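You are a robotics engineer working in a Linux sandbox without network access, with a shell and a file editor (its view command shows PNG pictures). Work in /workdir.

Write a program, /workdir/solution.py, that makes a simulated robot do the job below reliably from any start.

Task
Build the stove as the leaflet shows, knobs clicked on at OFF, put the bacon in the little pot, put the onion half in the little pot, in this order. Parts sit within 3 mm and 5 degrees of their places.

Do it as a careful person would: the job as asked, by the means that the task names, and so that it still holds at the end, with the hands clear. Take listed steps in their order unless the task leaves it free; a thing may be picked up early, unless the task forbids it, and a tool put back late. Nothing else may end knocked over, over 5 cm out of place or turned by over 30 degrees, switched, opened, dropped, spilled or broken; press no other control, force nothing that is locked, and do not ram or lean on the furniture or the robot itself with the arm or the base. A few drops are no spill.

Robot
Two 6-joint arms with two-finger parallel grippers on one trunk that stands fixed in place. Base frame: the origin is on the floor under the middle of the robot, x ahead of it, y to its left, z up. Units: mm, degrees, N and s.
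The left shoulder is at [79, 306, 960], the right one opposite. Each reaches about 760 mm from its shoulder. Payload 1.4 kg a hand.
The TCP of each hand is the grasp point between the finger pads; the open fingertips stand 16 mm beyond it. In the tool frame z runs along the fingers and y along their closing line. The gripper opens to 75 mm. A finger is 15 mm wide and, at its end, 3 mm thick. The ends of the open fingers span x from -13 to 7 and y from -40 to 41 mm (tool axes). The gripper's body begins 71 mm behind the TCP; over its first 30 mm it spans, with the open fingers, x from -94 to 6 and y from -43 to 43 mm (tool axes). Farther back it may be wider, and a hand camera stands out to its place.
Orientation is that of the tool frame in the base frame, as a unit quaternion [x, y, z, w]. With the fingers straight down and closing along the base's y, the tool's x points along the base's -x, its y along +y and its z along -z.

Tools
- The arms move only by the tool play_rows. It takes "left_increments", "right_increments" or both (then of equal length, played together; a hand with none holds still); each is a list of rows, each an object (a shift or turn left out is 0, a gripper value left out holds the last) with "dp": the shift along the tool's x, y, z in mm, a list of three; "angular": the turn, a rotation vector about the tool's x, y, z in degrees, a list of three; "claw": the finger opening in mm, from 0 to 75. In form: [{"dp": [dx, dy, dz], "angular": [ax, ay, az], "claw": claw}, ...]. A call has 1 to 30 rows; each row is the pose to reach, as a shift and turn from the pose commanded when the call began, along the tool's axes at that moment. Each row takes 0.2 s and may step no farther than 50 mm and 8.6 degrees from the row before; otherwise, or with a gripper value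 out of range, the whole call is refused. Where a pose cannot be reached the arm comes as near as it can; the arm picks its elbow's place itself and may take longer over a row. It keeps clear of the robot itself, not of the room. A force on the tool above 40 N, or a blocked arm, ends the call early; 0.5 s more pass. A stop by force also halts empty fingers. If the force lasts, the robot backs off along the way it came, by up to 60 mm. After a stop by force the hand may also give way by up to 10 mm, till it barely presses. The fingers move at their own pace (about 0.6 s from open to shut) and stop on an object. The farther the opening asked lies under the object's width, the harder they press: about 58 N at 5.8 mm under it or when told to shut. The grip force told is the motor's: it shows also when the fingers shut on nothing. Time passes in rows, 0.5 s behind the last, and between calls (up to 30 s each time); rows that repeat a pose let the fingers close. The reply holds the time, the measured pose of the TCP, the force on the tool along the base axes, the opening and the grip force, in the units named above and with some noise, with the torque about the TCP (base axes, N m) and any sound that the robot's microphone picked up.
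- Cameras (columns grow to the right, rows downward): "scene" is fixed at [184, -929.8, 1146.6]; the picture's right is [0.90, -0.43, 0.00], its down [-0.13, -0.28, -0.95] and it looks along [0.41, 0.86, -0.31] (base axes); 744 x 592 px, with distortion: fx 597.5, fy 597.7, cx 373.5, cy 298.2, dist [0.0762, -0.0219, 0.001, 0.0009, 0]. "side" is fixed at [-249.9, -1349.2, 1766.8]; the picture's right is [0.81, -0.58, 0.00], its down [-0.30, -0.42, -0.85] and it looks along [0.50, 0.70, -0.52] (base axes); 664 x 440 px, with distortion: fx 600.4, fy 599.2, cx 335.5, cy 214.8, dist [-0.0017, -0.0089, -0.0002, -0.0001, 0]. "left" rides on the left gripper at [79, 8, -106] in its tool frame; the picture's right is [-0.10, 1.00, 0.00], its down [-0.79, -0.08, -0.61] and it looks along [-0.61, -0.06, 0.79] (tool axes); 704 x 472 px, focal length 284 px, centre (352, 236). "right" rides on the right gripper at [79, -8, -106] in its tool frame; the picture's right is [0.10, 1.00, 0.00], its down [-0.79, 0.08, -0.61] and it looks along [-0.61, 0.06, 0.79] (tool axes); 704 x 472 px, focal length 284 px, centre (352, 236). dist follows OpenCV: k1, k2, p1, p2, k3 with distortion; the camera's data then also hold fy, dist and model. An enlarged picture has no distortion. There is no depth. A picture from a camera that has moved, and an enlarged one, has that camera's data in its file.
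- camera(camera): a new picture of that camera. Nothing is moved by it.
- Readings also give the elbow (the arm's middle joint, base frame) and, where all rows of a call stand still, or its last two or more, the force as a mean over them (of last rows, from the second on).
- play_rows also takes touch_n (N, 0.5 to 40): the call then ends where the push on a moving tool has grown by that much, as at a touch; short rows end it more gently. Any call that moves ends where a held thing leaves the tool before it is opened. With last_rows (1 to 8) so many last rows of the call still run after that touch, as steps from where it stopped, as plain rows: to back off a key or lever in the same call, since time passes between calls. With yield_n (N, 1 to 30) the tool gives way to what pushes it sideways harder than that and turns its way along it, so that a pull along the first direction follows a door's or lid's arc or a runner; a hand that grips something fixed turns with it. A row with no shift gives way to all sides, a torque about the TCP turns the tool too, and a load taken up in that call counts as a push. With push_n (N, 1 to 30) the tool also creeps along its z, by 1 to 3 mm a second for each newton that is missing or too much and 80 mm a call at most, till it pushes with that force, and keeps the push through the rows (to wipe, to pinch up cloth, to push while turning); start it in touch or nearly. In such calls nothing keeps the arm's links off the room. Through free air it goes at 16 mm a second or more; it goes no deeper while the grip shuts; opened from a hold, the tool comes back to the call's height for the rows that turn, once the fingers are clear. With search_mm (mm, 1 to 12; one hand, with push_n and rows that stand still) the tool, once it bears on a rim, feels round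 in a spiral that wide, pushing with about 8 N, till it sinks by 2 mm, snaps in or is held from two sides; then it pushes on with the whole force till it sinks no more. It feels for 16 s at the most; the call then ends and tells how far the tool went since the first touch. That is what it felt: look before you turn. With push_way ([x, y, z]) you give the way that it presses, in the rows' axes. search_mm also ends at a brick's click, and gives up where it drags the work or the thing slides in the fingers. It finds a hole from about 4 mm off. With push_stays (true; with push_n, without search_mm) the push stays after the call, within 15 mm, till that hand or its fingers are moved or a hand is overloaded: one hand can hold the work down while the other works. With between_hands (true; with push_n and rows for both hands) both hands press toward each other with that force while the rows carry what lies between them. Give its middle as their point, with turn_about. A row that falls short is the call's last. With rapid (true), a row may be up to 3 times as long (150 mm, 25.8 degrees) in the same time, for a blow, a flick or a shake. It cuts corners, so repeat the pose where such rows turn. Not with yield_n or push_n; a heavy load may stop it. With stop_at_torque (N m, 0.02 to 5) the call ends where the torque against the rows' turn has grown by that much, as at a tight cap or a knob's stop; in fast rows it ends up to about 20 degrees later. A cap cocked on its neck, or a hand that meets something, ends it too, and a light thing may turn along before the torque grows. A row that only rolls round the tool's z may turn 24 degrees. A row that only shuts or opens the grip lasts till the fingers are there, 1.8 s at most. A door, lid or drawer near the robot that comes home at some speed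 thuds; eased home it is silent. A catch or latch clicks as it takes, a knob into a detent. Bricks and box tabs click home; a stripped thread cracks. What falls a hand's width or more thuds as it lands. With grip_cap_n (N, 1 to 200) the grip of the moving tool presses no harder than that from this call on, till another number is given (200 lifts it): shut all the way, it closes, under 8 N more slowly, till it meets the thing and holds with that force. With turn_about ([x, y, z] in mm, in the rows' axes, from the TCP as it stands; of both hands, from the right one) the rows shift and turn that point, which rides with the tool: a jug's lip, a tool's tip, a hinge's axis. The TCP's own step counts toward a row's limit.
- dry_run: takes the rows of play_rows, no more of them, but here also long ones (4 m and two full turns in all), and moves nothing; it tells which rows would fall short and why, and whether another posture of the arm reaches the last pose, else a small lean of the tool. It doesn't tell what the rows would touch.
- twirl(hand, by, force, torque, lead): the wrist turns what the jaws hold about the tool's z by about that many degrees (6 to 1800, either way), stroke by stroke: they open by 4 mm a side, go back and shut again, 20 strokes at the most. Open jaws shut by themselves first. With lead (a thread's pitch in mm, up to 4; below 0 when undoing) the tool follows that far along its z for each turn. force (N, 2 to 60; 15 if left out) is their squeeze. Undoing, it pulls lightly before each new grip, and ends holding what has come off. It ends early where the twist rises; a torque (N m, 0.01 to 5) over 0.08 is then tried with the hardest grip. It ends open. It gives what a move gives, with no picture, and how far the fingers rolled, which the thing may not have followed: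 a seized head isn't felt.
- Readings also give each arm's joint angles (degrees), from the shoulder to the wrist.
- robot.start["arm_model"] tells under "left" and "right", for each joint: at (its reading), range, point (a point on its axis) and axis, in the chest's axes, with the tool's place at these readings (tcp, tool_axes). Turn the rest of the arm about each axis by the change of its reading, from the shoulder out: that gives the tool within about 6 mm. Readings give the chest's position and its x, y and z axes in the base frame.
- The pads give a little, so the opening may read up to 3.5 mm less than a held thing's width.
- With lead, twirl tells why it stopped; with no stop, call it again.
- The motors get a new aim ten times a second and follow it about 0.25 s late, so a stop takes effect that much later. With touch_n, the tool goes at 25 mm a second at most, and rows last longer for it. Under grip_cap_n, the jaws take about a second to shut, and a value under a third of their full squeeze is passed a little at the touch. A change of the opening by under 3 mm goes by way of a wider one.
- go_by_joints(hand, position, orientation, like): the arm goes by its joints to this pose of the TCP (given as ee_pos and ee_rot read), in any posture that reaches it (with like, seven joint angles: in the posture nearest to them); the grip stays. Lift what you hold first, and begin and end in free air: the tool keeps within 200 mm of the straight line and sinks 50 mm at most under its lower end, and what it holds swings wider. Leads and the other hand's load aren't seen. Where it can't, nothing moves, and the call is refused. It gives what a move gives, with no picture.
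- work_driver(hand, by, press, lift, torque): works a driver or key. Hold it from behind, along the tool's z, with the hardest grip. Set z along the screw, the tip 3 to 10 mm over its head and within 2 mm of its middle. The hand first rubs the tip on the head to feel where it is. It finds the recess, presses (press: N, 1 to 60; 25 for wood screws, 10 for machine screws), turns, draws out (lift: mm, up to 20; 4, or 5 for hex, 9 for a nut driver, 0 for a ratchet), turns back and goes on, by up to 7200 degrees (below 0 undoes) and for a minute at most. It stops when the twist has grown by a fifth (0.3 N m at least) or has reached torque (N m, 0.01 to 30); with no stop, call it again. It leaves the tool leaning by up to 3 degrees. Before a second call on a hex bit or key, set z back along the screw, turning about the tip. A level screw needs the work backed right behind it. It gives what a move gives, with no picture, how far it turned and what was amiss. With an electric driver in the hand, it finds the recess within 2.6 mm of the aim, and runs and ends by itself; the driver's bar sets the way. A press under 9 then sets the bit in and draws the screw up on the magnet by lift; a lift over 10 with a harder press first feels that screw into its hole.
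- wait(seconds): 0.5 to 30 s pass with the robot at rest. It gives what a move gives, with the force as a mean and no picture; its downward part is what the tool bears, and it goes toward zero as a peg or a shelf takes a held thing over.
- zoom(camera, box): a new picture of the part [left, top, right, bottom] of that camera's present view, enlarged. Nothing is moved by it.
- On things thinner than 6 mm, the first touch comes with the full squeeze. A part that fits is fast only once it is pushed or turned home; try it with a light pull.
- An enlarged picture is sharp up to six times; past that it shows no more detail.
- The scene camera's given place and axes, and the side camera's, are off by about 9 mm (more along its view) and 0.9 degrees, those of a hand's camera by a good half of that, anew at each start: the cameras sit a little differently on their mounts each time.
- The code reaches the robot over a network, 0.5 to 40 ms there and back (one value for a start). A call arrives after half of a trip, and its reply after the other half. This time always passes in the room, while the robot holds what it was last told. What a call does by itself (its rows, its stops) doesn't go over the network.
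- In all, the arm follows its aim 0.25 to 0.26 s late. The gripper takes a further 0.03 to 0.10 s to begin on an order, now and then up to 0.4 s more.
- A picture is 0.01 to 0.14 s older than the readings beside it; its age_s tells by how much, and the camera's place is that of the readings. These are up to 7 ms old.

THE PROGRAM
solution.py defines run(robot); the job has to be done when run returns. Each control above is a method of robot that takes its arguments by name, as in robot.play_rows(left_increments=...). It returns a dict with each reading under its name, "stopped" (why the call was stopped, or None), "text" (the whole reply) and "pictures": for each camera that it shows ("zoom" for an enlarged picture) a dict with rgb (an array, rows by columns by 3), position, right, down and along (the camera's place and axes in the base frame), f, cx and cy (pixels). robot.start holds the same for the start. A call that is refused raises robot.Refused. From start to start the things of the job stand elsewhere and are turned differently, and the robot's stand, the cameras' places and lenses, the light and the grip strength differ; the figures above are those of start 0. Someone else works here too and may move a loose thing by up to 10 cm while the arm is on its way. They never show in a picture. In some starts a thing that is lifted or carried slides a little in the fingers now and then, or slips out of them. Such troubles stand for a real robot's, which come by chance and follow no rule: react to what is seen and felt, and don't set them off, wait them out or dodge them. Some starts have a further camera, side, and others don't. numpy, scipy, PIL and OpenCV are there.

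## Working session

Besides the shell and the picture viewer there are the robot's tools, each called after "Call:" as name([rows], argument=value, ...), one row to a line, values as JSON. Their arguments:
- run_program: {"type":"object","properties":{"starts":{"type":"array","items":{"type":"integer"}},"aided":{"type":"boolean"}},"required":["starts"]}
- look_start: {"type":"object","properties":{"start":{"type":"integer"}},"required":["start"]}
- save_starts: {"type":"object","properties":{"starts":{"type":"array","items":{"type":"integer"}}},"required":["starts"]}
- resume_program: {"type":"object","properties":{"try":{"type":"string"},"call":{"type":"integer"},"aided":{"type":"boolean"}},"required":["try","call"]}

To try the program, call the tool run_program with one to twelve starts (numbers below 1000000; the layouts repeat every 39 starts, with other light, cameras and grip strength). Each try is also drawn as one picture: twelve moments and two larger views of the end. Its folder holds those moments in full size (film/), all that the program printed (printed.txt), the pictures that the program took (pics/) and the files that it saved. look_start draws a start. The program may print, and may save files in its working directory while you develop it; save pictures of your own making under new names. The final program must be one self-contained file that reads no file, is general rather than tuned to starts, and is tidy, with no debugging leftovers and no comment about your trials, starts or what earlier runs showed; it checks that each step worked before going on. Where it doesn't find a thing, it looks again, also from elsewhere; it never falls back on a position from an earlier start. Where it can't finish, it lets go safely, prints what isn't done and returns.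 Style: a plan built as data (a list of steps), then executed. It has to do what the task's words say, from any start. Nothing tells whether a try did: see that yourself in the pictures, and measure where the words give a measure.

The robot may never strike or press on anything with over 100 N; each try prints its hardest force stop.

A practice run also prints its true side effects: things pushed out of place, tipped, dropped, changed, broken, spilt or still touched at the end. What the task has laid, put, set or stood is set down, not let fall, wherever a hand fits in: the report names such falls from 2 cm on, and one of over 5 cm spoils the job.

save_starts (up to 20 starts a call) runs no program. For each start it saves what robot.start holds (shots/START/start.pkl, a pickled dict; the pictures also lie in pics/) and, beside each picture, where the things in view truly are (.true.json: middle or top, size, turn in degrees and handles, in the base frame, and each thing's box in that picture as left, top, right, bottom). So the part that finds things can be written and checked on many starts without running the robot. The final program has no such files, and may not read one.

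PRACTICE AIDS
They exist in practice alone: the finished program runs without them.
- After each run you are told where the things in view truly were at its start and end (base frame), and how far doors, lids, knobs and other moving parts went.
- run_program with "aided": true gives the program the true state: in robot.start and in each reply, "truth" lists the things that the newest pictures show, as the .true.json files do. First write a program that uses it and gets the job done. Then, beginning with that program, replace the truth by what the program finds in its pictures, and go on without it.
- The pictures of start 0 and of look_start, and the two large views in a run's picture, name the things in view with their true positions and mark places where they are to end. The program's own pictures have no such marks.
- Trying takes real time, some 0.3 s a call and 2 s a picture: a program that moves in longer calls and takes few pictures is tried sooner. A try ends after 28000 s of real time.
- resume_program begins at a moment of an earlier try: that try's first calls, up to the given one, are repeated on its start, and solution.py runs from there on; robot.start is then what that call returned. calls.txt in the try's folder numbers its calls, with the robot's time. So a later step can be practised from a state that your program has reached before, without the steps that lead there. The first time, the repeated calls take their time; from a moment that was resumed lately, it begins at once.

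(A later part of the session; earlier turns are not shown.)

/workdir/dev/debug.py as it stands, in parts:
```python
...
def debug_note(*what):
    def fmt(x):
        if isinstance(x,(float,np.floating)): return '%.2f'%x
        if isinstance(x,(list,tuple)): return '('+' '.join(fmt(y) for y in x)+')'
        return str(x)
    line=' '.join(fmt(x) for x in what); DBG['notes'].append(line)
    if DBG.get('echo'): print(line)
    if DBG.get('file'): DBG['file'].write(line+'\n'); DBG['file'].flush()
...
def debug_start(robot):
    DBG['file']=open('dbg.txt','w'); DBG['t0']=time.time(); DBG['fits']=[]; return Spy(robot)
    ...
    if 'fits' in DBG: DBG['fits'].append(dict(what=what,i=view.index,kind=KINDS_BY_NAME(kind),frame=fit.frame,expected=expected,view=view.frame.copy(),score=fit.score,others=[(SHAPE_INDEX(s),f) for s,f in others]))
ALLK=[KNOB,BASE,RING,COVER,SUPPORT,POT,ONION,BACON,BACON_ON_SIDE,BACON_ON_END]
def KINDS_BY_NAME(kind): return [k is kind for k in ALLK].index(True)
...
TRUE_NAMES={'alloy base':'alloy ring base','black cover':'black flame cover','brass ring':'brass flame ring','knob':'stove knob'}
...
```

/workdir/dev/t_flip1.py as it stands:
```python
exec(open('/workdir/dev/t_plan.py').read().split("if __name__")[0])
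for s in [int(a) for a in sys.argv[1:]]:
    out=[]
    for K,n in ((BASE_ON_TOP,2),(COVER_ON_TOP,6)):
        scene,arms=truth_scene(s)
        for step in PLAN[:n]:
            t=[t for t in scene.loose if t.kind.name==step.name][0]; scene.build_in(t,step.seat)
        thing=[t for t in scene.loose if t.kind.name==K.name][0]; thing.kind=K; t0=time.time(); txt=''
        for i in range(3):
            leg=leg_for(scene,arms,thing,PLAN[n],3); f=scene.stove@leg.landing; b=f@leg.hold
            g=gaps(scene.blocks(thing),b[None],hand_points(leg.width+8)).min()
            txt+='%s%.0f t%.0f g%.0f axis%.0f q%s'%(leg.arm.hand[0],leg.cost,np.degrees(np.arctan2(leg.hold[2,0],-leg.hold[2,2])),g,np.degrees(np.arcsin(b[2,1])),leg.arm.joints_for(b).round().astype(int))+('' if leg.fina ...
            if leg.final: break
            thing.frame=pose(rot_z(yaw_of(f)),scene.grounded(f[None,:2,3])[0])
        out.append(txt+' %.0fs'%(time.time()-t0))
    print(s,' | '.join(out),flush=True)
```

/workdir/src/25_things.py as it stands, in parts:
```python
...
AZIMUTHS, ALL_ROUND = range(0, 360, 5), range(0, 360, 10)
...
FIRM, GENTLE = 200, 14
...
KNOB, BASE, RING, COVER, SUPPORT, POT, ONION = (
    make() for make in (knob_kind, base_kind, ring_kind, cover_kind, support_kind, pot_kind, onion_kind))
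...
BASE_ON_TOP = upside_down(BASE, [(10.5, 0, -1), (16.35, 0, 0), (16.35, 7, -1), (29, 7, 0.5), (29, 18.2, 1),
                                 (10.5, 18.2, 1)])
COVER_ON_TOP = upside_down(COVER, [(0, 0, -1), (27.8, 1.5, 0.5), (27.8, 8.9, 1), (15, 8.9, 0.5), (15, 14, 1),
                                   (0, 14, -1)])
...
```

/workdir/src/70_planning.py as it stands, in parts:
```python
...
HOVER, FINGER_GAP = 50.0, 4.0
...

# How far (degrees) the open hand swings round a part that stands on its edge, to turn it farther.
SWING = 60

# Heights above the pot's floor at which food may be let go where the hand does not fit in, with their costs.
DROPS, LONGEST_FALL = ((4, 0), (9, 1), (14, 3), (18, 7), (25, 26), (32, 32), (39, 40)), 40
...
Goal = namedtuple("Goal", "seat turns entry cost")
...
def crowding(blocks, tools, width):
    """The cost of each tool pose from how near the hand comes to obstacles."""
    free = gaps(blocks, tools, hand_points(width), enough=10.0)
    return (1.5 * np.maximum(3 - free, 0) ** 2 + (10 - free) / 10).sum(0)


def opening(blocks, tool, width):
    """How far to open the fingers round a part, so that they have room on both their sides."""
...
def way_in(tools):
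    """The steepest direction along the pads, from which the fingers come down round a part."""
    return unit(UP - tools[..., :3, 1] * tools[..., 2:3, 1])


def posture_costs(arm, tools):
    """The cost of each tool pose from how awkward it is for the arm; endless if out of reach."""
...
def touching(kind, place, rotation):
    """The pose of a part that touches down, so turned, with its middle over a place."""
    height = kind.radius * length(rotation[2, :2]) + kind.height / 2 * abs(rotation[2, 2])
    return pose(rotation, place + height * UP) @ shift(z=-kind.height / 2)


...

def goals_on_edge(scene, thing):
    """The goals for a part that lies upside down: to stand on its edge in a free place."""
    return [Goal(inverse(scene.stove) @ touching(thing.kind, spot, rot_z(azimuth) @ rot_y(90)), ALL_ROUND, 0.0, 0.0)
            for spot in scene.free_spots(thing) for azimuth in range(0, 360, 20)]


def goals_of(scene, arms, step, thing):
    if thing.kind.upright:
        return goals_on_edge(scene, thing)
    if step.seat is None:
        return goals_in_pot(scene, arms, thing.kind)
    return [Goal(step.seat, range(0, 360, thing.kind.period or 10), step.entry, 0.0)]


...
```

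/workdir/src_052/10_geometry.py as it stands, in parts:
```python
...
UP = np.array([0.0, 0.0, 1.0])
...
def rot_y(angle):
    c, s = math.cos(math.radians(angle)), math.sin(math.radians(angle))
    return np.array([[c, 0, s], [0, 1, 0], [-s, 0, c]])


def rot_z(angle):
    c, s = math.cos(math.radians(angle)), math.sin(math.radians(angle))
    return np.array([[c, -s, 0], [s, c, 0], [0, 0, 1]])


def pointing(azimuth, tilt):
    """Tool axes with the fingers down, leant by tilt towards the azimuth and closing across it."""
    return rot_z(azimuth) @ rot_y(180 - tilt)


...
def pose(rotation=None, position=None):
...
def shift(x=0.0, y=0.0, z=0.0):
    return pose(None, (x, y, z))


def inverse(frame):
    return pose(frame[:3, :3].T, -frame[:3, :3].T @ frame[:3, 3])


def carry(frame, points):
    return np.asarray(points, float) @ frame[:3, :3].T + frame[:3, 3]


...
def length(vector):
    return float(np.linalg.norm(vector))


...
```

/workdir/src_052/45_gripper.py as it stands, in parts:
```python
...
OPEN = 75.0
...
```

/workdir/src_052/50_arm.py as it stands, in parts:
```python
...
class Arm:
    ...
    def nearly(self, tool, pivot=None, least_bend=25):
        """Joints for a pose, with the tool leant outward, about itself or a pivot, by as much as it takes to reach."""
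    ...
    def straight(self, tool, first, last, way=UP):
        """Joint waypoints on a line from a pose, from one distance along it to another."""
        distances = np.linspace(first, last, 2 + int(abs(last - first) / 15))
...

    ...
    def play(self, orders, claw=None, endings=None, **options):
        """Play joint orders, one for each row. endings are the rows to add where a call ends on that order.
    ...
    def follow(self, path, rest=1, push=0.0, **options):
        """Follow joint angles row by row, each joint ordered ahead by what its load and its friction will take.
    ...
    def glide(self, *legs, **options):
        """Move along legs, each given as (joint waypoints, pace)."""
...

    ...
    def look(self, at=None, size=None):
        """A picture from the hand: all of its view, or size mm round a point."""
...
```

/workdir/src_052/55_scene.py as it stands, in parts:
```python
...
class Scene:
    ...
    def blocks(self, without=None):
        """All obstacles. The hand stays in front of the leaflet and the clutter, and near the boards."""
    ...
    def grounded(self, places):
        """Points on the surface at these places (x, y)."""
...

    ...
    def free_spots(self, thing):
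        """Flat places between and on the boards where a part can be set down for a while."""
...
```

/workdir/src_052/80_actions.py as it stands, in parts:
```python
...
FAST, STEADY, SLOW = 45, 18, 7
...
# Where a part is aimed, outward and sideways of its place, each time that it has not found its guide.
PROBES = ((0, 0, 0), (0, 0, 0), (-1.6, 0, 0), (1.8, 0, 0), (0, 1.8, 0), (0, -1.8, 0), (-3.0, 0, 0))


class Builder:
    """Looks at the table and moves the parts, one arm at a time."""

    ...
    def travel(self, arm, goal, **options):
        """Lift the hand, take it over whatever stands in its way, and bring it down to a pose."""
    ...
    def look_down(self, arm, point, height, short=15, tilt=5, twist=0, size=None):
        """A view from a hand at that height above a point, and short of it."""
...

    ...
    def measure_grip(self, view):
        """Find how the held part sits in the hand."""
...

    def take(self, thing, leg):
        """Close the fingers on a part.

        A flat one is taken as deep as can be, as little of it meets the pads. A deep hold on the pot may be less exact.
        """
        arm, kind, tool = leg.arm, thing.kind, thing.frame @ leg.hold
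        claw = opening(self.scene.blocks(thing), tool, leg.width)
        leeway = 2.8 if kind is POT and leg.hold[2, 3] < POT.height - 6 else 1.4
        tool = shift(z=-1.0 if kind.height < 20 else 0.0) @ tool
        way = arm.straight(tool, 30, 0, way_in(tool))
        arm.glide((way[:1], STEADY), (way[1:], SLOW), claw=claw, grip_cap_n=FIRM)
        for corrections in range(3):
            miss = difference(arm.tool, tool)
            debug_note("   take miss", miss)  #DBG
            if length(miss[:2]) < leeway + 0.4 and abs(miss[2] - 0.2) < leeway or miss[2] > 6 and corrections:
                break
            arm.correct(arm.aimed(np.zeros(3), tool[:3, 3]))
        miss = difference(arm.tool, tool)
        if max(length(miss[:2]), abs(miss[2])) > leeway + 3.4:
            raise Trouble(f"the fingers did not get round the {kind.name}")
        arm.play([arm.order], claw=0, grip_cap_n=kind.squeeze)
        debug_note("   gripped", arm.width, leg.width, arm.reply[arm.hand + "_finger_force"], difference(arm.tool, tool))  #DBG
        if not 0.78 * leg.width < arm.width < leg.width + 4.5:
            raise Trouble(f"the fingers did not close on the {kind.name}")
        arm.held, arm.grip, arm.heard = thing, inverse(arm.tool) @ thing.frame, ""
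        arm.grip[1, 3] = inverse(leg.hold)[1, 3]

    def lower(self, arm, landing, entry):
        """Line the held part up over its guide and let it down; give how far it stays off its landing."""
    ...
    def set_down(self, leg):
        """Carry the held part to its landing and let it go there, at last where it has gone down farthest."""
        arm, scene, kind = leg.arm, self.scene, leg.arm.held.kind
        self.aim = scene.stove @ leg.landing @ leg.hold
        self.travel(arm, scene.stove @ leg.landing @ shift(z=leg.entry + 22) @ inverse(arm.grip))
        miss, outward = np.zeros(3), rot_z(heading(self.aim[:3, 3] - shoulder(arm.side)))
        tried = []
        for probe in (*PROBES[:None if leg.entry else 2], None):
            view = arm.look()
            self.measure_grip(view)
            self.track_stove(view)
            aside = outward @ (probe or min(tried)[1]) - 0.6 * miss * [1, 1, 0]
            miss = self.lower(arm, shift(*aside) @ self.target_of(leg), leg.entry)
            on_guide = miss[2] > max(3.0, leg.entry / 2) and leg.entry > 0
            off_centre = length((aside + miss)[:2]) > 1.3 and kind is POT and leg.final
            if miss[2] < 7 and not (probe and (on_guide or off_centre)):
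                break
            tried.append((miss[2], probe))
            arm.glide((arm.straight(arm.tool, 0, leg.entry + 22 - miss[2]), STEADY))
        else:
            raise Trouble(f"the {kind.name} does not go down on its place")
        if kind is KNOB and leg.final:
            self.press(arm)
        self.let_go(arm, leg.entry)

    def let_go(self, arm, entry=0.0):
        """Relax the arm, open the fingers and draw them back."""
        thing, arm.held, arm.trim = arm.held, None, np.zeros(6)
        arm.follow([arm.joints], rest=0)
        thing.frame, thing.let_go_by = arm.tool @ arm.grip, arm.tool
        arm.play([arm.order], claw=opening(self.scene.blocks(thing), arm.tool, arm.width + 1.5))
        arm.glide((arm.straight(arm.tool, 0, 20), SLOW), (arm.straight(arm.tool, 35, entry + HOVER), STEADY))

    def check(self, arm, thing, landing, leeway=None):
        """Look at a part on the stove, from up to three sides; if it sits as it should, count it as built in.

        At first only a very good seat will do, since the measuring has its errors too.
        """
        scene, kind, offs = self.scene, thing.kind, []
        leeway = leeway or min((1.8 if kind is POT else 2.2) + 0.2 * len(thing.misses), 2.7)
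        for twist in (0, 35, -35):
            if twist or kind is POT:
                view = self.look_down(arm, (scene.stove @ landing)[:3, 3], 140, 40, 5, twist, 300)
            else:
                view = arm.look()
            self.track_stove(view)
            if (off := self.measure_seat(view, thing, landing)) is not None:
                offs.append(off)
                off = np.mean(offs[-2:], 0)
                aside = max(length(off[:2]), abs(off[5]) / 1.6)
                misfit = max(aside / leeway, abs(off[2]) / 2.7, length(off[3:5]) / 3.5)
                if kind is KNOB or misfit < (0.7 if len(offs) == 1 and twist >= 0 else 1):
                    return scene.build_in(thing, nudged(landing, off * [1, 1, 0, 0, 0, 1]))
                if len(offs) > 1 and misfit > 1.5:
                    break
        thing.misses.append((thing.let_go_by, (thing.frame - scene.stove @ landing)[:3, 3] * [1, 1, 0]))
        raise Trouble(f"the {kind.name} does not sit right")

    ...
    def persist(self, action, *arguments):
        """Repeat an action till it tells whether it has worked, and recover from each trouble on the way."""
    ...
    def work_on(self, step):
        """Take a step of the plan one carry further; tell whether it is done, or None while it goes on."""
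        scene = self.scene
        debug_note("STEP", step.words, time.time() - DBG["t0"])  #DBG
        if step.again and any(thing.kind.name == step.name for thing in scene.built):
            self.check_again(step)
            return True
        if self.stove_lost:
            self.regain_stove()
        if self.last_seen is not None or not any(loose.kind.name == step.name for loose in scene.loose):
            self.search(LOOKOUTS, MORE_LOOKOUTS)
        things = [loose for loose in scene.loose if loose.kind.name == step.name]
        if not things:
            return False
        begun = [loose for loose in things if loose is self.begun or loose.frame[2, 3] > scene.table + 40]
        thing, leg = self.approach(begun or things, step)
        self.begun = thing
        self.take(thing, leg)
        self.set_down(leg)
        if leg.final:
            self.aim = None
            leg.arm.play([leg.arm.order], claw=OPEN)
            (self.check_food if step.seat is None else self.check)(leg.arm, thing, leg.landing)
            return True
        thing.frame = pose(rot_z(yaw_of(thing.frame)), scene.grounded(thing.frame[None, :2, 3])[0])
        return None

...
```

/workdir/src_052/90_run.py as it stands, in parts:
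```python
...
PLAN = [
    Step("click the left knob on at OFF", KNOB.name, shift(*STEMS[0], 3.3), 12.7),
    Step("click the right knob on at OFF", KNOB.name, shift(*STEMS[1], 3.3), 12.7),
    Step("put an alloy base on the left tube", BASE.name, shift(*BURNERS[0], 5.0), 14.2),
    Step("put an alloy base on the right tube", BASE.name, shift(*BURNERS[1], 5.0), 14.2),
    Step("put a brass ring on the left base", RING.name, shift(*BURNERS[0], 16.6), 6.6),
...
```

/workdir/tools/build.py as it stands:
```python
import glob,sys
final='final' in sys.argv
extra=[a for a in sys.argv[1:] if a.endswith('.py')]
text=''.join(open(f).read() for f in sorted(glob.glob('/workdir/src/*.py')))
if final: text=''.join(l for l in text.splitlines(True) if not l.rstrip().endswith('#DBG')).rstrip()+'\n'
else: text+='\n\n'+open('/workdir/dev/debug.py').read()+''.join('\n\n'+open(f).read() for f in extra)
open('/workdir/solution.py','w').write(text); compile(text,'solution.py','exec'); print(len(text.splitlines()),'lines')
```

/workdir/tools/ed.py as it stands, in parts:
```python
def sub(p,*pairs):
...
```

```bash
cd /workdir/tools && python - <<'E'
from ed import sub
sub('70_planning.py',
(('def goals_on_edge','def goals_of'),'''def goals_on_edge(scene, arms, thing):
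    """The goals for a part that lies upside down: on its edge, where a hand that took it slantwise has most room."""
    kind, spots = thing.kind, scene.free_spots(thing)
    seats = np.array([touching(kind, spot, rot_z(azimuth) @ rot_y(90)) for spot in spots for azimuth in ALL_ROUND])
    tools = seats @ pose(pointing(0, 50), UP * kind.height / 2) @ shift(z=-10.5)
    costs = np.min([posture_costs(arm, tools) for arm in arms], 0) + crowding(scene.blocks(thing), tools, OPEN)
    return [Goal(inverse(scene.stove) @ seat, ALL_ROUND, 0.0, 0.0) for seat in seats[np.argsort(costs)[:30]]]


'''),
('goals_on_edge(scene, thing)\n','goals_on_edge(scene, arms, thing)\n'),
('''
# How far (degrees) the open hand swings round a part that stands on its edge, to turn it farther.
SWING = 60
''',''))
sub('80_actions.py',
(('    def take(self, thing, leg):','        for corrections in range(3):'),'''    def take(self, thing, leg):
        """Bring the fingers down round a part and close them.

        A flat one is taken as deep as can be, as little of it meets the pads. A deep hold on the pot may be less exact.
        """
        arm, kind, tool = leg.arm, thing.kind, thing.frame @ leg.hold
        claw = opening(self.scene.blocks(thing), tool, leg.width)
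        tool = shift(z=-1.0 if kind.height < 20 else 0.0) @ tool
        way = arm.straight(tool, 30, 0, way_in(tool))
        arm.glide((way[:1], STEADY), (way[1:], SLOW), claw=claw, grip_cap_n=FIRM)
        self.grasp(thing, leg, tool, 2.8 if kind is POT and leg.hold[2, 3] < POT.height - 6 else 1.4)

    def grasp(self, thing, leg, tool, leeway):
        """Bring the hand, which is about at that pose, within leeway (mm) of it, and close the fingers on a part."""
        arm, kind = leg.arm, thing.kind
'''),
(('    def let_go(self, arm, entry=0.0):','    def check(self'),'''    def turn_over(self, leg):
        """Stand the held part on its edge, swing the hand round it, grip it anew and lay it down the right way up."""
        arm, thing, on_edge = leg.arm, leg.arm.held, self.scene.stove @ leg.landing
        self.aim = on_edge @ leg.hold
        self.travel(arm, shift(z=22) @ on_edge @ inverse(arm.grip))
        self.measure_grip(arm.look())
        self.lower(arm, on_edge, 0.0)
        self.loosen(arm)
        middle, axes = carry(thing.frame, UP * thing.kind.height / 2), arm.tool[:3, :3]
        swing = [pose(axes @ rot_y(-np.sign(axes[2, 0]) * angle), middle) @ shift(2, 0, -5) for angle in SWING]
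        arm.glide(([arm.nearly(tool) for tool in swing], SLOW))
        self.grasp(thing, leg, swing[-1], 2.0)
        thing.kind, arm.grip = thing.kind.upright, arm.grip @ pose(rot_y(180), UP * thing.kind.height)
        thing.frame = touching(thing.kind, self.scene.grounded(middle[None, :2])[0], (swing[0] @ arm.grip)[:3, :3])
        arm.glide(([arm.nearly(shift(z=12) @ tool) for tool in swing[::-1]], STEADY))
        self.lower(arm, thing.frame, 0.0)
        self.let_go(arm)

    def loosen(self, arm):
        """Relax the arm and open the fingers."""
        thing, arm.held, arm.trim = arm.held, None, np.zeros(6)
        arm.follow([arm.joints], rest=0)
        thing.frame, thing.let_go_by = arm.tool @ arm.grip, arm.tool
        arm.play([arm.order], claw=opening(self.scene.blocks(thing), arm.tool, arm.width + 1.5))

    def let_go(self, arm, entry=0.0):
        """Open the fingers and draw them back."""
        self.loosen(arm)
        arm.glide((arm.straight(arm.tool, 0, 20), SLOW), (arm.straight(arm.tool, 35, entry + HOVER), STEADY))

'''),
('''        self.set_down(leg)
        if leg.final:
            self.aim = None
''','''        turning = leg.final and thing.kind.upright
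        (self.turn_over if turning else self.set_down)(leg)
        if leg.final and not turning:
            self.aim = None
'''),
('''        if kind is KNOB and leg.final:''','''        if kind is KNOB and leg.final:'''),
('''(-3.0, 0, 0))
''','''(-3.0, 0, 0))

# The angles through which the open hand swings round a part that stands on its edge.
SWING = range(10, 71, 10)
'''),
('''min((1.8 if kind is POT else 2.2) + 0.2 * len(thing.misses), 2.7)''','''min((1.4 if kind is POT else 2.2) + 0.25 * len(thing.misses), 2.7)'''))
E
cd /workdir; export OMP_NUM_THREADS=1 OPENBLAS_NUM_THREADS=1; python dev/t_flip1.py 0 2 4 6 11 > /tmp/a.txt & python dev/t_flip1.py 16 23 29 37 1 > /tmp/b.txt; wait; cat /tmp/a.txt /tmp/b.txt; cat dev/x_pot.py | head -40
```

```text
0 l12 t-50 g9 axis-0 q[ 39  64  71  67 124 -54] 2s | l10 t-47 g10 axis-0 q[ 35  69  63  76 124 -46] 1s
2 l10 t36 g13 axis10 q[ 62  35 128 -38  89 -13] 1s | l11 t36 g8 axis20 q[ 64  39 123 -39  88 -25] 1s
4 l12 t36 g12 axis-10 q[ 36  40 118 -33  89  11] 1s | l12 t-47 g10 axis0 q[ 36  67  69  78 118 -35] 1s
6 l15 t-53 g7 axis-0 q[ -4  63  68  67 123 -59] 1s | l11 t-44 g4 axis-0 q[ 35  67  72  77 121 -35] 1s
11 l21 t10 g3 axis0 q[51 63 59 66 85 31] > l9 t-50 g7 axis0 q[-47  49 107  62  75  18] 2s | r10 t-47 g10 axis-0 q[ 61  64  73  79 115 -31] 1s
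16 l10 t36 g13 axis10 q[ 65  41 116 -31  92 -11] 1s | r11 t36 g5 axis0 q[ 64  47 103 -18  62 -23] 1s
23 l14 t45 g9 axis20 q[ 61  52  87   1  61 -57] 1s | r7 t-47 g10 axis-0 q[ 26  60  83  79 100 -11] 1s
29 l10 t36 g9 axis0 q[ 43  43 115 -31  85  -4] 1s | r9 t36 g9 axis0 q[ 47  49 100 -23  79  -8] 1s
37 l9 t36 g14 axis10 q[ 53  33 134 -41  90 -12] 1s | r10 t-50 g9 axis-0 q[ 41  68  62  79 119 -41] 1s
1 l9 t36 g10 axis10 q[ 54  48 100 -23  83 -18] 1s | r9 t-50 g11 axis0 q[ 35  64  71  76 117 -38] 1s
_off=[a for a in AZIMUTHS if abs(wrap(a,180))<=50]
def _H(tip):
    e=39-tip
    return holds(*[Way(_off,3.5,(tip,),-3.6-0.45*e,aside,0.17+0.022*e) for aside in (-59.3,59.3)],tilts=TILTS[4:])
_check=Builder.check
def check(self,arm,thing,landing,leeway=None):
    if thing.kind is not POT: return _check(self,arm,thing,landing,leeway)
    if landing[2,3]<10: return
    for twist in (0,):
        view=self.look_down(arm,(self.scene.stove@landing)[:3,3],140,40,5,twist,300)
        self.track_stove(view); self.measure_seat(view,thing,landing)
Builder.check=check
TIPS=globals().get('TIPS',(28,33,28,33))
def _run(robot):
    robot=debug_start(robot); b=Builder(robot); sc=b.scene
    if not b.persist(b.survey) or not b.persist(b.work_on,PLAN[9]): return
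    pot=lambda: next(t for t in sc.loose if t.kind is POT)
    home=pot().frame.copy(); rng=np.random.default_rng(int(abs(home[0,3])*1000))
    for n,tip in enumerate(TIPS):
        if tip: POT.holds.poses[...]=_H(tip).poses
        debug_note('TIP',tip,len(DBG['looks']))
        if not b.persist(b.work_on,PLAN[10]): break
        if n==len(TIPS)-1: break
        spots=sc.free_spots(pot()); spot=spots[np.argmin(np.linalg.norm(spots[:,:2]-home[:2,3]+[20,0],axis=1))]
        back=Step('back',POT.name,inverse(sc.stove)@pose(rot_z(yaw_of(home)+rng.uniform(-40,40)),spot),0.0)
        if not b.persist(b.work_on,back): break
    b.persist(b.retire)
```

```bash
cd /workdir; sed -i 's/^ALLK=\[KNOB,BASE,RING,COVER,SUPPORT,POT,ONION,BACON,BACON_ON_SIDE,BACON_ON_END\]/ALLK=[KNOB,BASE,RING,COVER,SUPPORT,POT,ONION,BACON,BACON_ON_SIDE,BACON_ON_END,BASE_ON_TOP,COVER_ON_TOP]/' dev/debug.py; cat > dev/x_flip.py <<'E'
def ways_of_lying(kind): return (kind,)
def _truth(b,thing,tag):
    v=b.look_down(b.working,thing.frame[:3,3],115,size=140); T=v.truth
    if isinstance(T,dict): T=T.get('things',T)
    c=[t for t in T or [] if t['name']==TRUE_NAMES[thing.kind.name] and 'centre' in t]
    if c:
        t=min(c,key=lambda t:length((np.array(t['centre'])-thing.frame[:3,3])[:2])); debug_note('RESULT',tag,thing.kind.name,'#%d'%v.index,t['centre'],t['tilt'],thing.frame[:3,3])
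    else: debug_note('RESULT',tag,'none')
def _turn(b,thing,step,tag):
    first=thing.kind
    def one():
        if thing not in b.scene.loose: return False
        b.begun=thing; b.work_on(step)
        return True if thing.kind is not first else None
    ok=b.persist(one)
    if ok: _truth(b,thing,tag)
    return ok
def _run(robot):
    robot=debug_start(robot); b=Builder(robot); sc=b.scene
    if not b.persist(b.survey): return
    RT=RING._replace(upright=RING); ALLK.append(RT)
    for K,F,step in ((BASE,BASE_ON_TOP,PLAN[2]),(COVER,COVER_ON_TOP,PLAN[6]),(RING,RT,PLAN[4])):
        P=K._replace(upright=F); ALLK.append(P)
        thing=min((t for t in sc.loose if t.kind is K),key=lambda t:t.frame[0,3]); thing.kind=P
        if _turn(b,thing,step,'to flipped') and K is not RING: _turn(b,thing,step,'to upright')
    b.persist(b.retire)
E
python tools/build.py dev/x_flip.py
```

```text
2385 lines
```

Call:
run_program(starts=[9,0,2,11,23,6], aided=true)

```text
start 9: the program ran to its end; ended at 260 s after 120 calls; force stops 0; side effects: none; picture: runs/053_start9/film.png
truly, at the start (base frame, mm): table stove middle [485.0, 125.0, 775.0], turned -90.0 degrees; alloy ring base middle [335.0, 355.0, 758.0], turned -90.0 degrees; brass flame ring middle [512.0, 338.0, 755.0], turned -78.0 degrees; black flame cover middle [573.0, -109.0, 756.0], turned 26.0 degrees; pan support middle [326.0, 568.0, 771.0], turned 88.0 degrees; alloy ring base middle [289.0, 219.0, 749.0], turned 130.0 degrees; brass flame ring middle [271.0, -97.0, 746.0], turned -165.0 degrees; black flame cover middle [320.0, 55.0, 747.0], turned -156.0 degrees; pan support middle [520.0, 498.0, 774.0], turned -45.0 degrees; little pot middle [540.0, -246.0, 777.0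], turned -89.0 degrees; stove knob middle [251.0, -255.0, 753.0], turned 69.0 degrees; stove knob middle [410.0, -100.0, 762.0], turned 64.0 degrees; bacon middle [342.0, -247.0, 762.0], turned -143.0 degrees; little pot top [540.0, -246.0, 753.0], turned 91.0 degrees; onion half middle [417.0, -249.0, 763.0], turned -3.0 degrees; little pot board middle [471.0, -199.0, 759.0], turned -89.0 degrees
truly, at the end (base frame, mm): table stove middle [485.0, 125.0, 775.0], turned -90.0 degrees; alloy ring base middle [335.0, 355.0, 758.0], turned -90.0 degrees; brass flame ring middle [512.0, 338.0, 755.0], turned -78.0 degrees; black flame cover middle [573.0, -109.0, 756.0], turned 26.0 degrees; pan support middle [326.0, 568.0, 771.0], turned 88.0 degrees; alloy ring base middle [325.0, 175.0, 749.0], turned 126.0 degrees; brass flame ring middle [273.0, -102.0, 746.0], turned -162.0 degrees; black flame cover middle [285.0, 116.0, 747.0], turned -88.0 degrees; pan support middle [520.0, 498.0, 774.0], turned -45.0 degrees; little pot middle [540.0, -246.0, 777.0], turned -89.0 degrees; stove knob middle [251.0, -255.0, 753.0], turned 69.0 degrees; stove knob middle [410.0, -100.0, 762.0], turned 64.0 degrees; bacon middle [342.0, -247.0, 762.0], turned -143.0 degrees; little pot top [540.0, -246.0, 753.0], turned 91.0 degrees; onion half middle [417.0, -249.0, 763.0], turned -3.0 degrees; stove grate board middle [450.0, 440.0, 759.0], turned -90.0 degrees
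the alloy base is not where it was
the left arm did not get there: stopped in row 9 (left hand): the held thing left the tool; the commanded pose is now the measured one

start 0: the program ran to its end; ended at 540 s after 239 calls; force stops 0; side effects: none; picture: runs/053_start0/film.png
truly, at the start (base frame, mm): table stove middle [632.0, 75.0, 775.0], turned -88.0 degrees; alloy ring base middle [485.0, 305.0, 758.0], turned -90.0 degrees; brass flame ring middle [456.0, 82.0, 746.0], turned -32.0 degrees; black flame cover middle [498.0, -145.0, 756.0], turned 89.0 degrees; pan support middle [478.0, 448.0, 774.0], turned -69.0 degrees; alloy ring base middle [466.0, 210.0, 749.0], turned 96.0 degrees; brass flame ring middle [465.0, -63.0, 746.0], turned 143.0 degrees; black flame cover middle [605.0, -153.0, 756.0], turned 65.0 degrees; pan support middle [670.0, 448.0, 774.0], turned -45.0 degrees; little pot middle [693.0, -379.0, 776.0], turned 139.0 degrees; stove knob middle [449.0, -246.0, 762.0], turned 13.0 degrees; stove knob middle [525.0, -262.0, 762.0], turned 9.0 degrees; bacon middle [417.0, -318.0, 758.0], turned 14.0 degrees; little pot top [693.0, -375.0, 752.0], turned -41.0 degrees; onion half middle [541.0, -363.0, 763.0], turned -166.0 degrees; stove grate board middle [600.0, 390.0, 759.0], turned -90.0 degrees
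truly, at the end (base frame, mm): table stove middle [632.0, 75.0, 775.0], turned -88.0 degrees; alloy ring base middle [485.0, 305.0, 758.0], turned -90.0 degrees; brass flame ring middle [444.0, 22.0, 746.0], turned -38.0 degrees; black flame cover middle [407.0, 51.0, 750.0], turned 53.0 degrees; pan support middle [478.0, 448.0, 774.0], turned -69.0 degrees; alloy ring base middle [432.0, 166.0, 749.0], turned 58.0 degrees; brass flame ring middle [465.0, -63.0, 746.0], turned 143.0 degrees; black flame cover middle [605.0, -152.0, 756.0], turned 65.0 degrees; pan support middle [670.0, 448.0, 774.0], turned -45.0 degrees; little pot middle [692.0, -379.0, 776.0], turned 139.0 degrees; stove knob middle [449.0, -245.0, 762.0], turned 13.0 degrees; stove knob middle [525.0, -261.0, 762.0], turned 9.0 degrees; bacon middle [417.0, -318.0, 758.0], turned 14.0 degrees; little pot top [692.0, -375.0, 752.0], turned -41.0 degrees; onion half middle [541.0, -362.0, 763.0], turned -166.0 degrees; stove grate board middle [600.0, 390.0, 759.0], turned -90.0 degrees
the left arm did not get there: stopped in row 27 (left hand): the arm was blocked (hand on something outside); the commanded pose is now the measured one
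the fingers did not get round the black cover
the left arm did not get there: stopped in row 27 (left hand): the arm was blocked (hand on something outside); the commanded pose is now the measured one
the fingers did not close on the black cover
the black cover is not where it was
the brass ring is not where it was

start 2: the program ran to its end; ended at 512 s after 242 calls; force stops 0; side effects: none; picture: runs/053_start2/film.png
truly, at the start (base frame, mm): table stove middle [418.0, 173.0, 775.0], turned 93.0 degrees; alloy ring base middle [285.0, 405.0, 758.0], turned -90.0 degrees; brass flame ring middle [513.0, 398.0, 755.0], turned -46.0 degrees; black flame cover middle [235.0, -198.0, 755.0], turned -121.0 degrees; pan support middle [282.0, 549.0, 774.0], turned -175.0 degrees; alloy ring base middle [377.0, 405.0, 758.0], turned -90.0 degrees; brass flame ring middle [237.0, 158.0, 746.0], turned -59.0 degrees; black flame cover middle [462.0, -48.0, 756.0], turned -90.0 degrees; pan support middle [470.0, 548.0, 774.0], turned -45.0 degrees; little pot middle [468.0, -188.0, 777.0], turned -90.0 degrees; stove knob middle [232.0, -117.0, 760.0], turned 58.0 degrees; stove knob middle [343.0, -128.0, 762.0], turned -90.0 degrees; bacon middle [258.0, -317.0, 753.0], turned -105.0 degrees; little pot top [468.0, -188.0, 753.0], turned 90.0 degrees; onion half middle [350.0, -266.0, 763.0], turned -143.0 degrees; stove grate board middle [400.0, 490.0, 759.0], turned -90.0 degrees
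truly, at the end (base frame, mm): table stove middle [418.0, 173.0, 775.0], turned 93.0 degrees; alloy ring base middle [321.0, 446.0, 758.0], turned -150.0 degrees; brass flame ring middle [513.0, 398.0, 755.0], turned -46.0 degrees; black flame cover middle [295.0, -191.0, 756.0], turned 68.0 degrees; pan support middle [282.0, 549.0, 774.0], turned -175.0 degrees; alloy ring base middle [457.0, 427.0, 758.0], turned -90.0 degrees; brass flame ring middle [247.0, 54.0, 746.0], turned 100.0 degrees; black flame cover middle [462.0, -48.0, 756.0], turned -90.0 degrees; pan support middle [470.0, 548.0, 774.0], turned -45.0 degrees; little pot middle [473.0, -191.0, 777.0], turned -87.0 degrees; stove knob middle [231.0, -117.0, 760.0], turned 58.0 degrees; stove knob middle [343.0, -128.0, 762.0], turned -90.0 degrees; bacon middle [258.0, -317.0, 753.0], turned -105.0 degrees; little pot top [473.0, -191.0, 753.0], turned 93.0 degrees; onion half middle [350.0, -266.0, 763.0], turned -143.0 degrees; stove grate board middle [400.0, 490.0, 759.0], turned -90.0 degrees
the fingers did not get round the alloy base

start 11: the program ran to its end; ended at 624 s after 275 calls; force stops 0; side effects: none; picture: runs/053_start11/film.png
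truly, at the start (base frame, mm): table stove middle [435.0, 275.0, 775.0], turned -90.0 degrees; alloy ring base middle [228.0, 430.0, 749.0], turned -135.0 degrees; brass flame ring middle [391.0, 495.0, 755.0], turned -46.0 degrees; black flame cover middle [461.0, 30.0, 756.0], turned 143.0 degrees; pan support middle [283.0, 681.0, 774.0], turned 109.0 degrees; alloy ring base middle [264.0, 307.0, 749.0], turned 143.0 degrees; brass flame ring middle [282.0, 52.0, 755.0], turned -90.0 degrees; black flame cover middle [261.0, 149.0, 747.0], turned 157.0 degrees; pan support middle [470.0, 648.0, 774.0], turned -45.0 degrees; little pot middle [481.0, -139.0, 777.0], turned -166.0 degrees; stove knob middle [247.0, -49.0, 762.0], turned -123.0 degrees; stove knob middle [343.0, -28.0, 762.0], turned -90.0 degrees; bacon middle [263.0, -188.0, 758.0], turned -13.0 degrees; little pot top [481.0, -139.0, 753.0], turned 14.0 degrees; onion half middle [348.0, -115.0, 763.0], turned -90.0 degrees; little pot board middle [400.0, -40.0, 759.0], turned -90.0 degrees
truly, at the end (base frame, mm): table stove middle [435.0, 275.0, 775.0], turned -90.0 degrees; alloy ring base middle [241.0, 186.0, 749.0], turned -18.0 degrees; brass flame ring middle [391.0, 495.0, 755.0], turned -46.0 degrees; black flame cover middle [461.0, 30.0, 756.0], turned 143.0 degrees; pan support middle [284.0, 681.0, 774.0], turned 109.0 degrees; alloy ring base middle [264.0, 307.0, 749.0], turned 143.0 degrees; brass flame ring middle [254.0, 391.0, 746.0], turned -31.0 degrees; black flame cover middle [261.0, 123.0, 747.0], turned 5.0 degrees; pan support middle [471.0, 648.0, 774.0], turned -45.0 degrees; little pot middle [481.0, -139.0, 777.0], turned -166.0 degrees; stove knob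 middle [247.0, -49.0, 762.0], turned -123.0 degrees; stove knob middle [343.0, -28.0, 762.0], turned -90.0 degrees; bacon middle [263.0, -188.0, 758.0], turned -13.0 degrees; little pot top [481.0, -139.0, 753.0], turned 14.0 degrees; onion half middle [348.0, -115.0, 763.0], turned -90.0 degrees; stove grate board middle [401.0, 590.0, 759.0], turned -90.0 degrees
the left arm cannot move: it found no way there; nothing moved
the right arm cannot move: it found no way there; nothing moved
the left arm cannot move: it found no way there; nothing moved

start 23: the program ran to its end; ended at 526 s after 243 calls; force stops 0; side effects: none; picture: runs/053_start23/film.png
truly, at the start (base frame, mm): table stove middle [435.0, 125.0, 775.0], turned -90.0 degrees; alloy ring base middle [282.0, 56.0, 749.0], turned -8.0 degrees; brass flame ring middle [395.0, 342.0, 755.0], turned -13.0 degrees; black flame cover middle [265.0, 187.0, 747.0], turned 134.0 degrees; pan support middle [292.0, 555.0, 773.0], turned 105.0 degrees; alloy ring base middle [233.0, 316.0, 756.0], turned 30.0 degrees; brass flame ring middle [350.0, -122.0, 755.0], turned 87.0 degrees; black flame cover middle [513.0, -106.0, 756.0], turned 147.0 degrees; pan support middle [471.0, 499.0, 774.0], turned -45.0 degrees; little pot middle [475.0, -290.0, 777.0], turned -70.0 degrees; stove knob middle [275.0, -178.0, 762.0], turned -90.0 degrees; stove knob middle [343.0, -178.0, 762.0], turned -90.0 degrees; bacon middle [225.0, -240.0, 759.0], turned 34.0 degrees; little pot top [475.0, -290.0, 753.0], turned 110.0 degrees; onion half middle [326.0, -311.0, 763.0], turned 95.0 degrees; stove grate board middle [402.0, 441.0, 759.0], turned -90.0 degrees
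truly, at the end (base frame, mm): table stove middle [435.0, 125.0, 775.0], turned -90.0 degrees; alloy ring base middle [282.0, 56.0, 749.0], turned -8.0 degrees; brass flame ring middle [394.0, 344.0, 755.0], turned -11.0 degrees; black flame cover middle [233.0, 214.0, 747.0], turned -17.0 degrees; pan support middle [292.0, 555.0, 773.0], turned 105.0 degrees; alloy ring base middle [330.0, 397.0, 758.0], turned 61.0 degrees; brass flame ring middle [261.0, 124.0, 746.0], turned -51.0 degrees; black flame cover middle [513.0, -106.0, 756.0], turned 146.0 degrees; pan support middle [471.0, 499.0, 774.0], turned -45.0 degrees; little pot middle [475.0, -290.0, 777.0], turned -70.0 degrees; stove knob middle [275.0, -178.0, 762.0], turned -90.0 degrees; stove knob middle [416.0, -197.0, 762.0], turned -88.0 degrees; bacon middle [225.0, -240.0, 759.0], turned 33.0 degrees; little pot top [475.0, -290.0, 753.0], turned 110.0 degrees; onion half middle [326.0, -311.0, 763.0], turned 95.0 degrees; stove grate board middle [402.0, 441.0, 759.0], turned -90.0 degrees
the left arm cannot move: it found no way there; nothing moved
the left arm cannot move: it found no way there; nothing moved

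start 6: the program ran to its end; ended at 468 s after 210 calls; force stops 0; side effects: none; picture: runs/053_start6/film.png
truly, at the start (base frame, mm): table stove middle [585.0, 125.0, 775.0], turned -90.0 degrees; alloy ring base middle [404.0, 451.0, 758.0], turned 175.0 degrees; brass flame ring middle [413.0, 199.0, 746.0], turned -123.0 degrees; black flame cover middle [416.0, -35.0, 749.0], turned -51.0 degrees; pan support middle [418.0, 571.0, 771.0], turned 88.0 degrees; alloy ring base middle [464.0, 363.0, 758.0], turned -62.0 degrees; brass flame ring middle [401.0, 89.0, 746.0], turned -81.0 degrees; black flame cover middle [556.0, -386.0, 747.0], turned 111.0 degrees; pan support middle [612.0, 589.0, 772.0], turned 38.0 degrees; little pot middle [627.0, -240.0, 777.0], turned -109.0 degrees; stove knob middle [365.0, -121.0, 753.0], turned 94.0 degrees; stove knob middle [510.0, -132.0, 762.0], turned -160.0 degrees; bacon middle [375.0, -297.0, 759.0], turned 34.0 degrees; little pot top [627.0, -240.0, 753.0], turned 71.0 degrees; onion half middle [408.0, -204.0, 763.0], turned -107.0 degrees; little pot board middle [550.0, -190.0, 759.0], turned -90.0 degrees
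truly, at the end (base frame, mm): table stove middle [585.0, 125.0, 775.0], turned -90.0 degrees; alloy ring base middle [507.0, -247.0, 758.0], turned -158.0 degrees; brass flame ring middle [413.0, 199.0, 746.0], turned -123.0 degrees; black flame cover middle [379.0, 269.0, 747.0], turned -11.0 degrees; pan support middle [418.0, 571.0, 771.0], turned 88.0 degrees; alloy ring base middle [464.0, 363.0, 758.0], turned -62.0 degrees; brass flame ring middle [437.0, -100.0, 755.0], turned 72.0 degrees; black flame cover middle [556.0, -386.0, 747.0], turned 111.0 degrees; pan support middle [612.0, 589.0, 772.0], turned 38.0 degrees; little pot middle [627.0, -240.0, 777.0], turned -110.0 degrees; stove knob middle [365.0, -121.0, 753.0], turned 94.0 degrees; stove knob middle [510.0, -132.0, 762.0], turned -160.0 degrees; bacon middle [374.0, -297.0, 759.0], turned 34.0 degrees; little pot top [627.0, -240.0, 753.0], turned 70.0 degrees; onion half middle [408.0, -204.0, 763.0], turned -107.0 degrees; stove grate board middle [550.0, 440.0, 759.0], turned -90.0 degrees
the left arm did not get there: stopped in row 27 (left hand): the arm was blocked (hand on something outside); the commanded pose is now the measured one
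```

```bash
cd /workdir; for s in 9 0 2 11 23 6; do echo "== $s"; grep -E "RESULT|TROUBLE" runs/053_start$s/dbg.txt | cut -c1-150; done; echo; sed -n '/survey/,$p' runs/053_start9/dbg.txt | cut -c1-200 | head -70
```

```text
== 9
TROUBLE the alloy base is not where it was
RESULT to flipped black cover #19 (311.00 -32.00 747.00) 180 [307.34 -35.01 741.14]
RESULT to upright black cover #22 (285.00 116.00 747.00) 0 [279.08 111.23 741.14]
TROUBLE the left arm did not get there: stopped in row 9 (left hand): the held thing left the tool; the commanded pose is now the measured one
== 0
RESULT to flipped alloy base #17 (432.00 164.00 749.00) 180 [447.25 161.55 742.44]
RESULT to upright alloy base #20 (432.00 166.00 749.00) 0 [447.89 161.62 742.44]
RESULT to flipped black cover #23 (432.00 13.00 759.00) 180 [455.4   20.25 742.44]
TROUBLE the left arm did not get there: stopped in row 27 (left hand): the arm was blocked (hand on something outside); the commanded pose is now the 
TROUBLE the fingers did not get round the black cover
TROUBLE the left arm did not get there: stopped in row 27 (left hand): the arm was blocked (hand on something outside); the commanded pose is now the 
TROUBLE the fingers did not close on the black cover
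TROUBLE the black cover is not where it was
TROUBLE the brass ring is not where it was
== 2
TROUBLE the fingers did not get round the alloy base
RESULT to flipped alloy base #21 (320.00 445.00 758.00) 180 [293.29 451.05 757.84]
RESULT to upright alloy base #24 (321.00 446.00 758.00) 0 [294.42 451.88 757.84]
RESULT to flipped black cover #27 (357.00 -180.00 756.00) 180 [ 346.84 -171.19  757.11]
RESULT to upright black cover #30 (295.00 -191.00 756.00) 0 [ 287.51 -179.91  757.11]
RESULT to flipped brass ring #35 (247.00 54.00 746.00) 180 [228.59  56.84 746.33]
== 11
TROUBLE the left arm cannot move: it found no way there; nothing moved
RESULT to flipped alloy base #23 (259.00 396.00 749.00) 180 [267.44 396.92 736.5 ]
RESULT to upright alloy base #26 (229.00 213.00 749.00) 0 [233.6  212.18 736.5 ]
RESULT to flipped black cover #29 (284.00 514.00 756.00) 180 [292.24 513.56 746.04]
RESULT to upright black cover #32 (261.00 123.00 747.00) 0 [265.75 118.65 736.5 ]
TROUBLE the right arm cannot move: it found no way there; nothing moved
TROUBLE the left arm cannot move: it found no way there; nothing moved
RESULT to flipped brass ring #41 (254.00 391.00 746.00) 180 [262.42 391.84 739.54]
== 23
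TROUBLE the left arm cannot move: it found no way there; nothing moved
TROUBLE the left arm cannot move: it found no way there; nothing moved
RESULT to flipped alloy base #24 (326.00 396.00 758.00) 180 [322.31 395.65 750.34]
RESULT to upright alloy base #27 (330.00 397.00 758.00) 0 [324.6  397.73 750.34]
RESULT to flipped black cover #30 (323.00 -233.00 756.00) 180 [ 320.   -235.59  748.9 ]
RESULT to upright black cover #33 (233.00 214.00 747.00) 0 [230.01 214.97 740.13]
RESULT to flipped brass ring #36 (261.00 124.00 746.00) 180 [256.97 122.56 740.13]
== 6
RESULT to flipped alloy base #17 (384.00 273.00 749.00) 180 [378.09 269.19 740.25]
RESULT to upright alloy base #20 (443.00 -252.00 758.00) 0 [ 440.02 -268.05  749.42]
RESULT to flipped black cover #23 (439.00 -110.00 756.00) 180 [ 433.84 -113.56  749.42]
RESULT to upright black cover #26 (379.00 269.00 747.00) 0 [377.53 268.91 740.25]
TROUBLE the left arm did not get there: stopped in row 27 (left hand): the arm was blocked (hand on something outside); the commanded pose is now the 
RESULT to flipped brass ring #31 (437.00 -100.00 755.00) 180 [ 433.97 -114.83  749.42]

survey [480.6  120.27 793.14 -90.12] ((little pot [ 535.54 -251.67  750.4 ]) (brass ring [ 266.16 -100.64  741.79]) (brass ring [507.71 332.68 751.32]) (pan support [517.29 492.78 750.52]) (pan suppor
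STEP put an alloy base on the left tube 83.98
 leg alloy base left 9.08 tilt 36.00 final True [ 41.83  48.77 108.43  52.88 110.68 -32.82] [ 55.83  38.92 119.8  -32.41  86.25  -2.08]
   inspect #14 alloy base 0.07 263 [11.95 -5.94 -0.4   0.04 -0.44  0.  ] lean 0.26 z 741.00
TROUBLE the alloy base is not where it was
STEP put a black cover on the left ring 108.65
candidate alloy base [320.   174.59 741.14] 0.96 0.61 [321.29 169.37 741.09] 0.24 0.00
candidate alloy base [380.     4.59 793.14] 0.71 0.24 [383.74   5.69 792.86] 0.17 -0.00
candidate alloy base [460.   259.59 793.14] 0.64 0.20 [458.32 254.4  793.04] 0.06 -0.00
candidate alloy base [410.   -60.41 741.14] 0.63 0.50 [412.14 -53.52 746.72] 11.22 0.54
 leg black cover right 9.35 tilt 50.00 final True [ 55.05  34.06 136.29 -40.51  93.42   3.76] [ 64.    67.86  64.07  78.21 117.38 -38.57]
   inspect #17 black cover 0.72 99 [-0.79 -1.53 -0.   -0.34 -0.5  -0.  ] lean 0.29 z 741.87
 leg black cover right 7.11 tilt 50.00 final True [ 55.28  33.82 136.48 -40.21  93.94   3.49] [ 64.    67.86  64.07  78.21 117.38 -38.57]
   take miss [-0.75 -1.03 -0.54 -0.19 -0.24  0.37]
   gripped 54.20 56 52.00 [-0.7  -1.02 -0.5  -0.2  -0.27  0.4 ]
   kept/slid 0.69 84.34 0.71 83.24 1.04
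   in hand #18 black cover 0.69 84 [-0.55  0.2  -0.17 -0.29 -2.15  0.12] lean 88.51 z 786.40
   line up [ 0.    1.92  0.   -0.16  0.25  0.  ]
   line up [0.   2.05 0.   0.28 0.26 0.  ]
   line up [0.   2.05 0.   0.3  0.2  0.  ]
   line up [0.   1.92 0.   0.12 0.21 0.  ]
   lowered [-0.25  0.64 -0.62  0.63  0.27 -0.37] (-1.40 -1.50 0.30)
   take miss [ 0.23  0.14 -0.02 -0.26 -0.35  0.25]
   gripped 54.90 56 52.00 [ 0.92 -0.04 -0.2   0.11 -0.37  0.33]
   line up [0.   1.6  0.   0.01 0.44 0.  ]
   line up [0.   1.6  0.   0.03 0.44 0.  ]
   line up [0.   1.6  0.   0.04 0.44 0.  ]
   line up [0.   1.64 0.   0.11 0.04 0.  ]
   lowered [-0.68 -1.16 -3.36 -0.26  0.13 -0.12] (-1.80 -2.30 0.00)
RESULT to flipped black cover #19 (311.00 -32.00 747.00) 180 [307.34 -35.01 741.14]
STEP put a black cover on the left ring 163.29
 leg black cover left 7.85 tilt 47.00 final True [ 52.77  31.93 137.85 -36.46  87.01  -2.09] [ 54.3   66.04  72.7   81.49 106.77 -19.75]
   inspect #20 black cover 0.65 178 [-3.71 -1.13  1.85  0.27  0.09 -0.  ] lean 0.29 z 742.99
 leg black cover left 5.55 tilt 47.00 final True [ 53.43  31.34 138.2  -36.23  87.49  -1.64] [ 54.3   66.04  72.7   81.49 106.77 -19.75]
   take miss [ 0.08  1.1  -0.16  0.2   0.3   0.13]
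   gripped 54.20 56 52.00 [ 0.78  0.1   0.47 -0.12  0.08  0.2 ]
   kept/slid 0.67 122.59 0.68 122.62 1.01
   in hand #21 black cover 0.67 122 [ 3.55  0.27  1.37 -0.27  2.   -0.26] lean 91.94 z 790.21
   line up [0.   2.65 0.   0.1  0.25 0.  ]
   line up [0.   2.65 0.   0.1  0.31 0.  ]
   line up [0.   2.65 0.   0.1  0.28 0.  ]
   line up [ 0.    2.65  0.    0.1  -0.09  0.  ]
   lowered [ 0.    0.52 -0.83  0.09  0.1  -0.33] (-1.30 0.70 1.60)
   take miss [ 0.27 -0.2  -0.14  0.25 -0.09 -0.12]
   gripped 54.30 56 52.40 [ 0.16 -0.39 -0.12  0.16 -0.08 -0.22]
   line up [0.   2.48 0.   0.39 0.29 0.  ]
   line up [0.   2.48 0.   0.3  0.29 0.  ]
   line up [0.   2.48 0.   0.28 0.26 0.  ]
   line up [0.   2.48 0.   0.24 0.27 0.  ]
   lowered [-0.89  1.42 -0.83  0.6   0.31  0.04] (-0.10 1.00 0.40)
RESULT to upright black cover #22 (285.00 116.00 747.00) 0 [279.08 111.23 741.14]
STEP put a brass ring on the left base 212.13
 leg brass ring left 9.26 tilt 50.00 final True [ 60.46  36.2  131.12 -36.45  82.06  -5.54] [ -8.99  60.7   79.29  73.7  113.84 -31.79]
   inspect #23 brass ring 0.81 204 [-3.27 -0.32  0.84  0.13 -0.24 -0.  ] lean 0.33 z 742.63
 leg brass ring left 6.64 tilt 47.00 final True [ 61.31  35.3  129.14 -30.94  83.21  -5.6 ] [ -8.52  63.57  75.98  77.14 115.12 -30.2 ]
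   take miss [-0.54  0.82 -0.6  -0.11  0.29  0.38]
   gripped 50.80 51 52.20 [-0.36  0.49 -0.64 -0.18  0.13  0.43]
   REPLY stopped in row 9 (left hand): the held thing left the tool; the commanded pose is now the measured one (stopped in row 9 (left hand): the held thing left the tool; the commanded pose is now t
TROUBLE the left arm did not get there: stopped in row 9 (left hand): the held thing left the tool; the commanded pose is now the measured one
```

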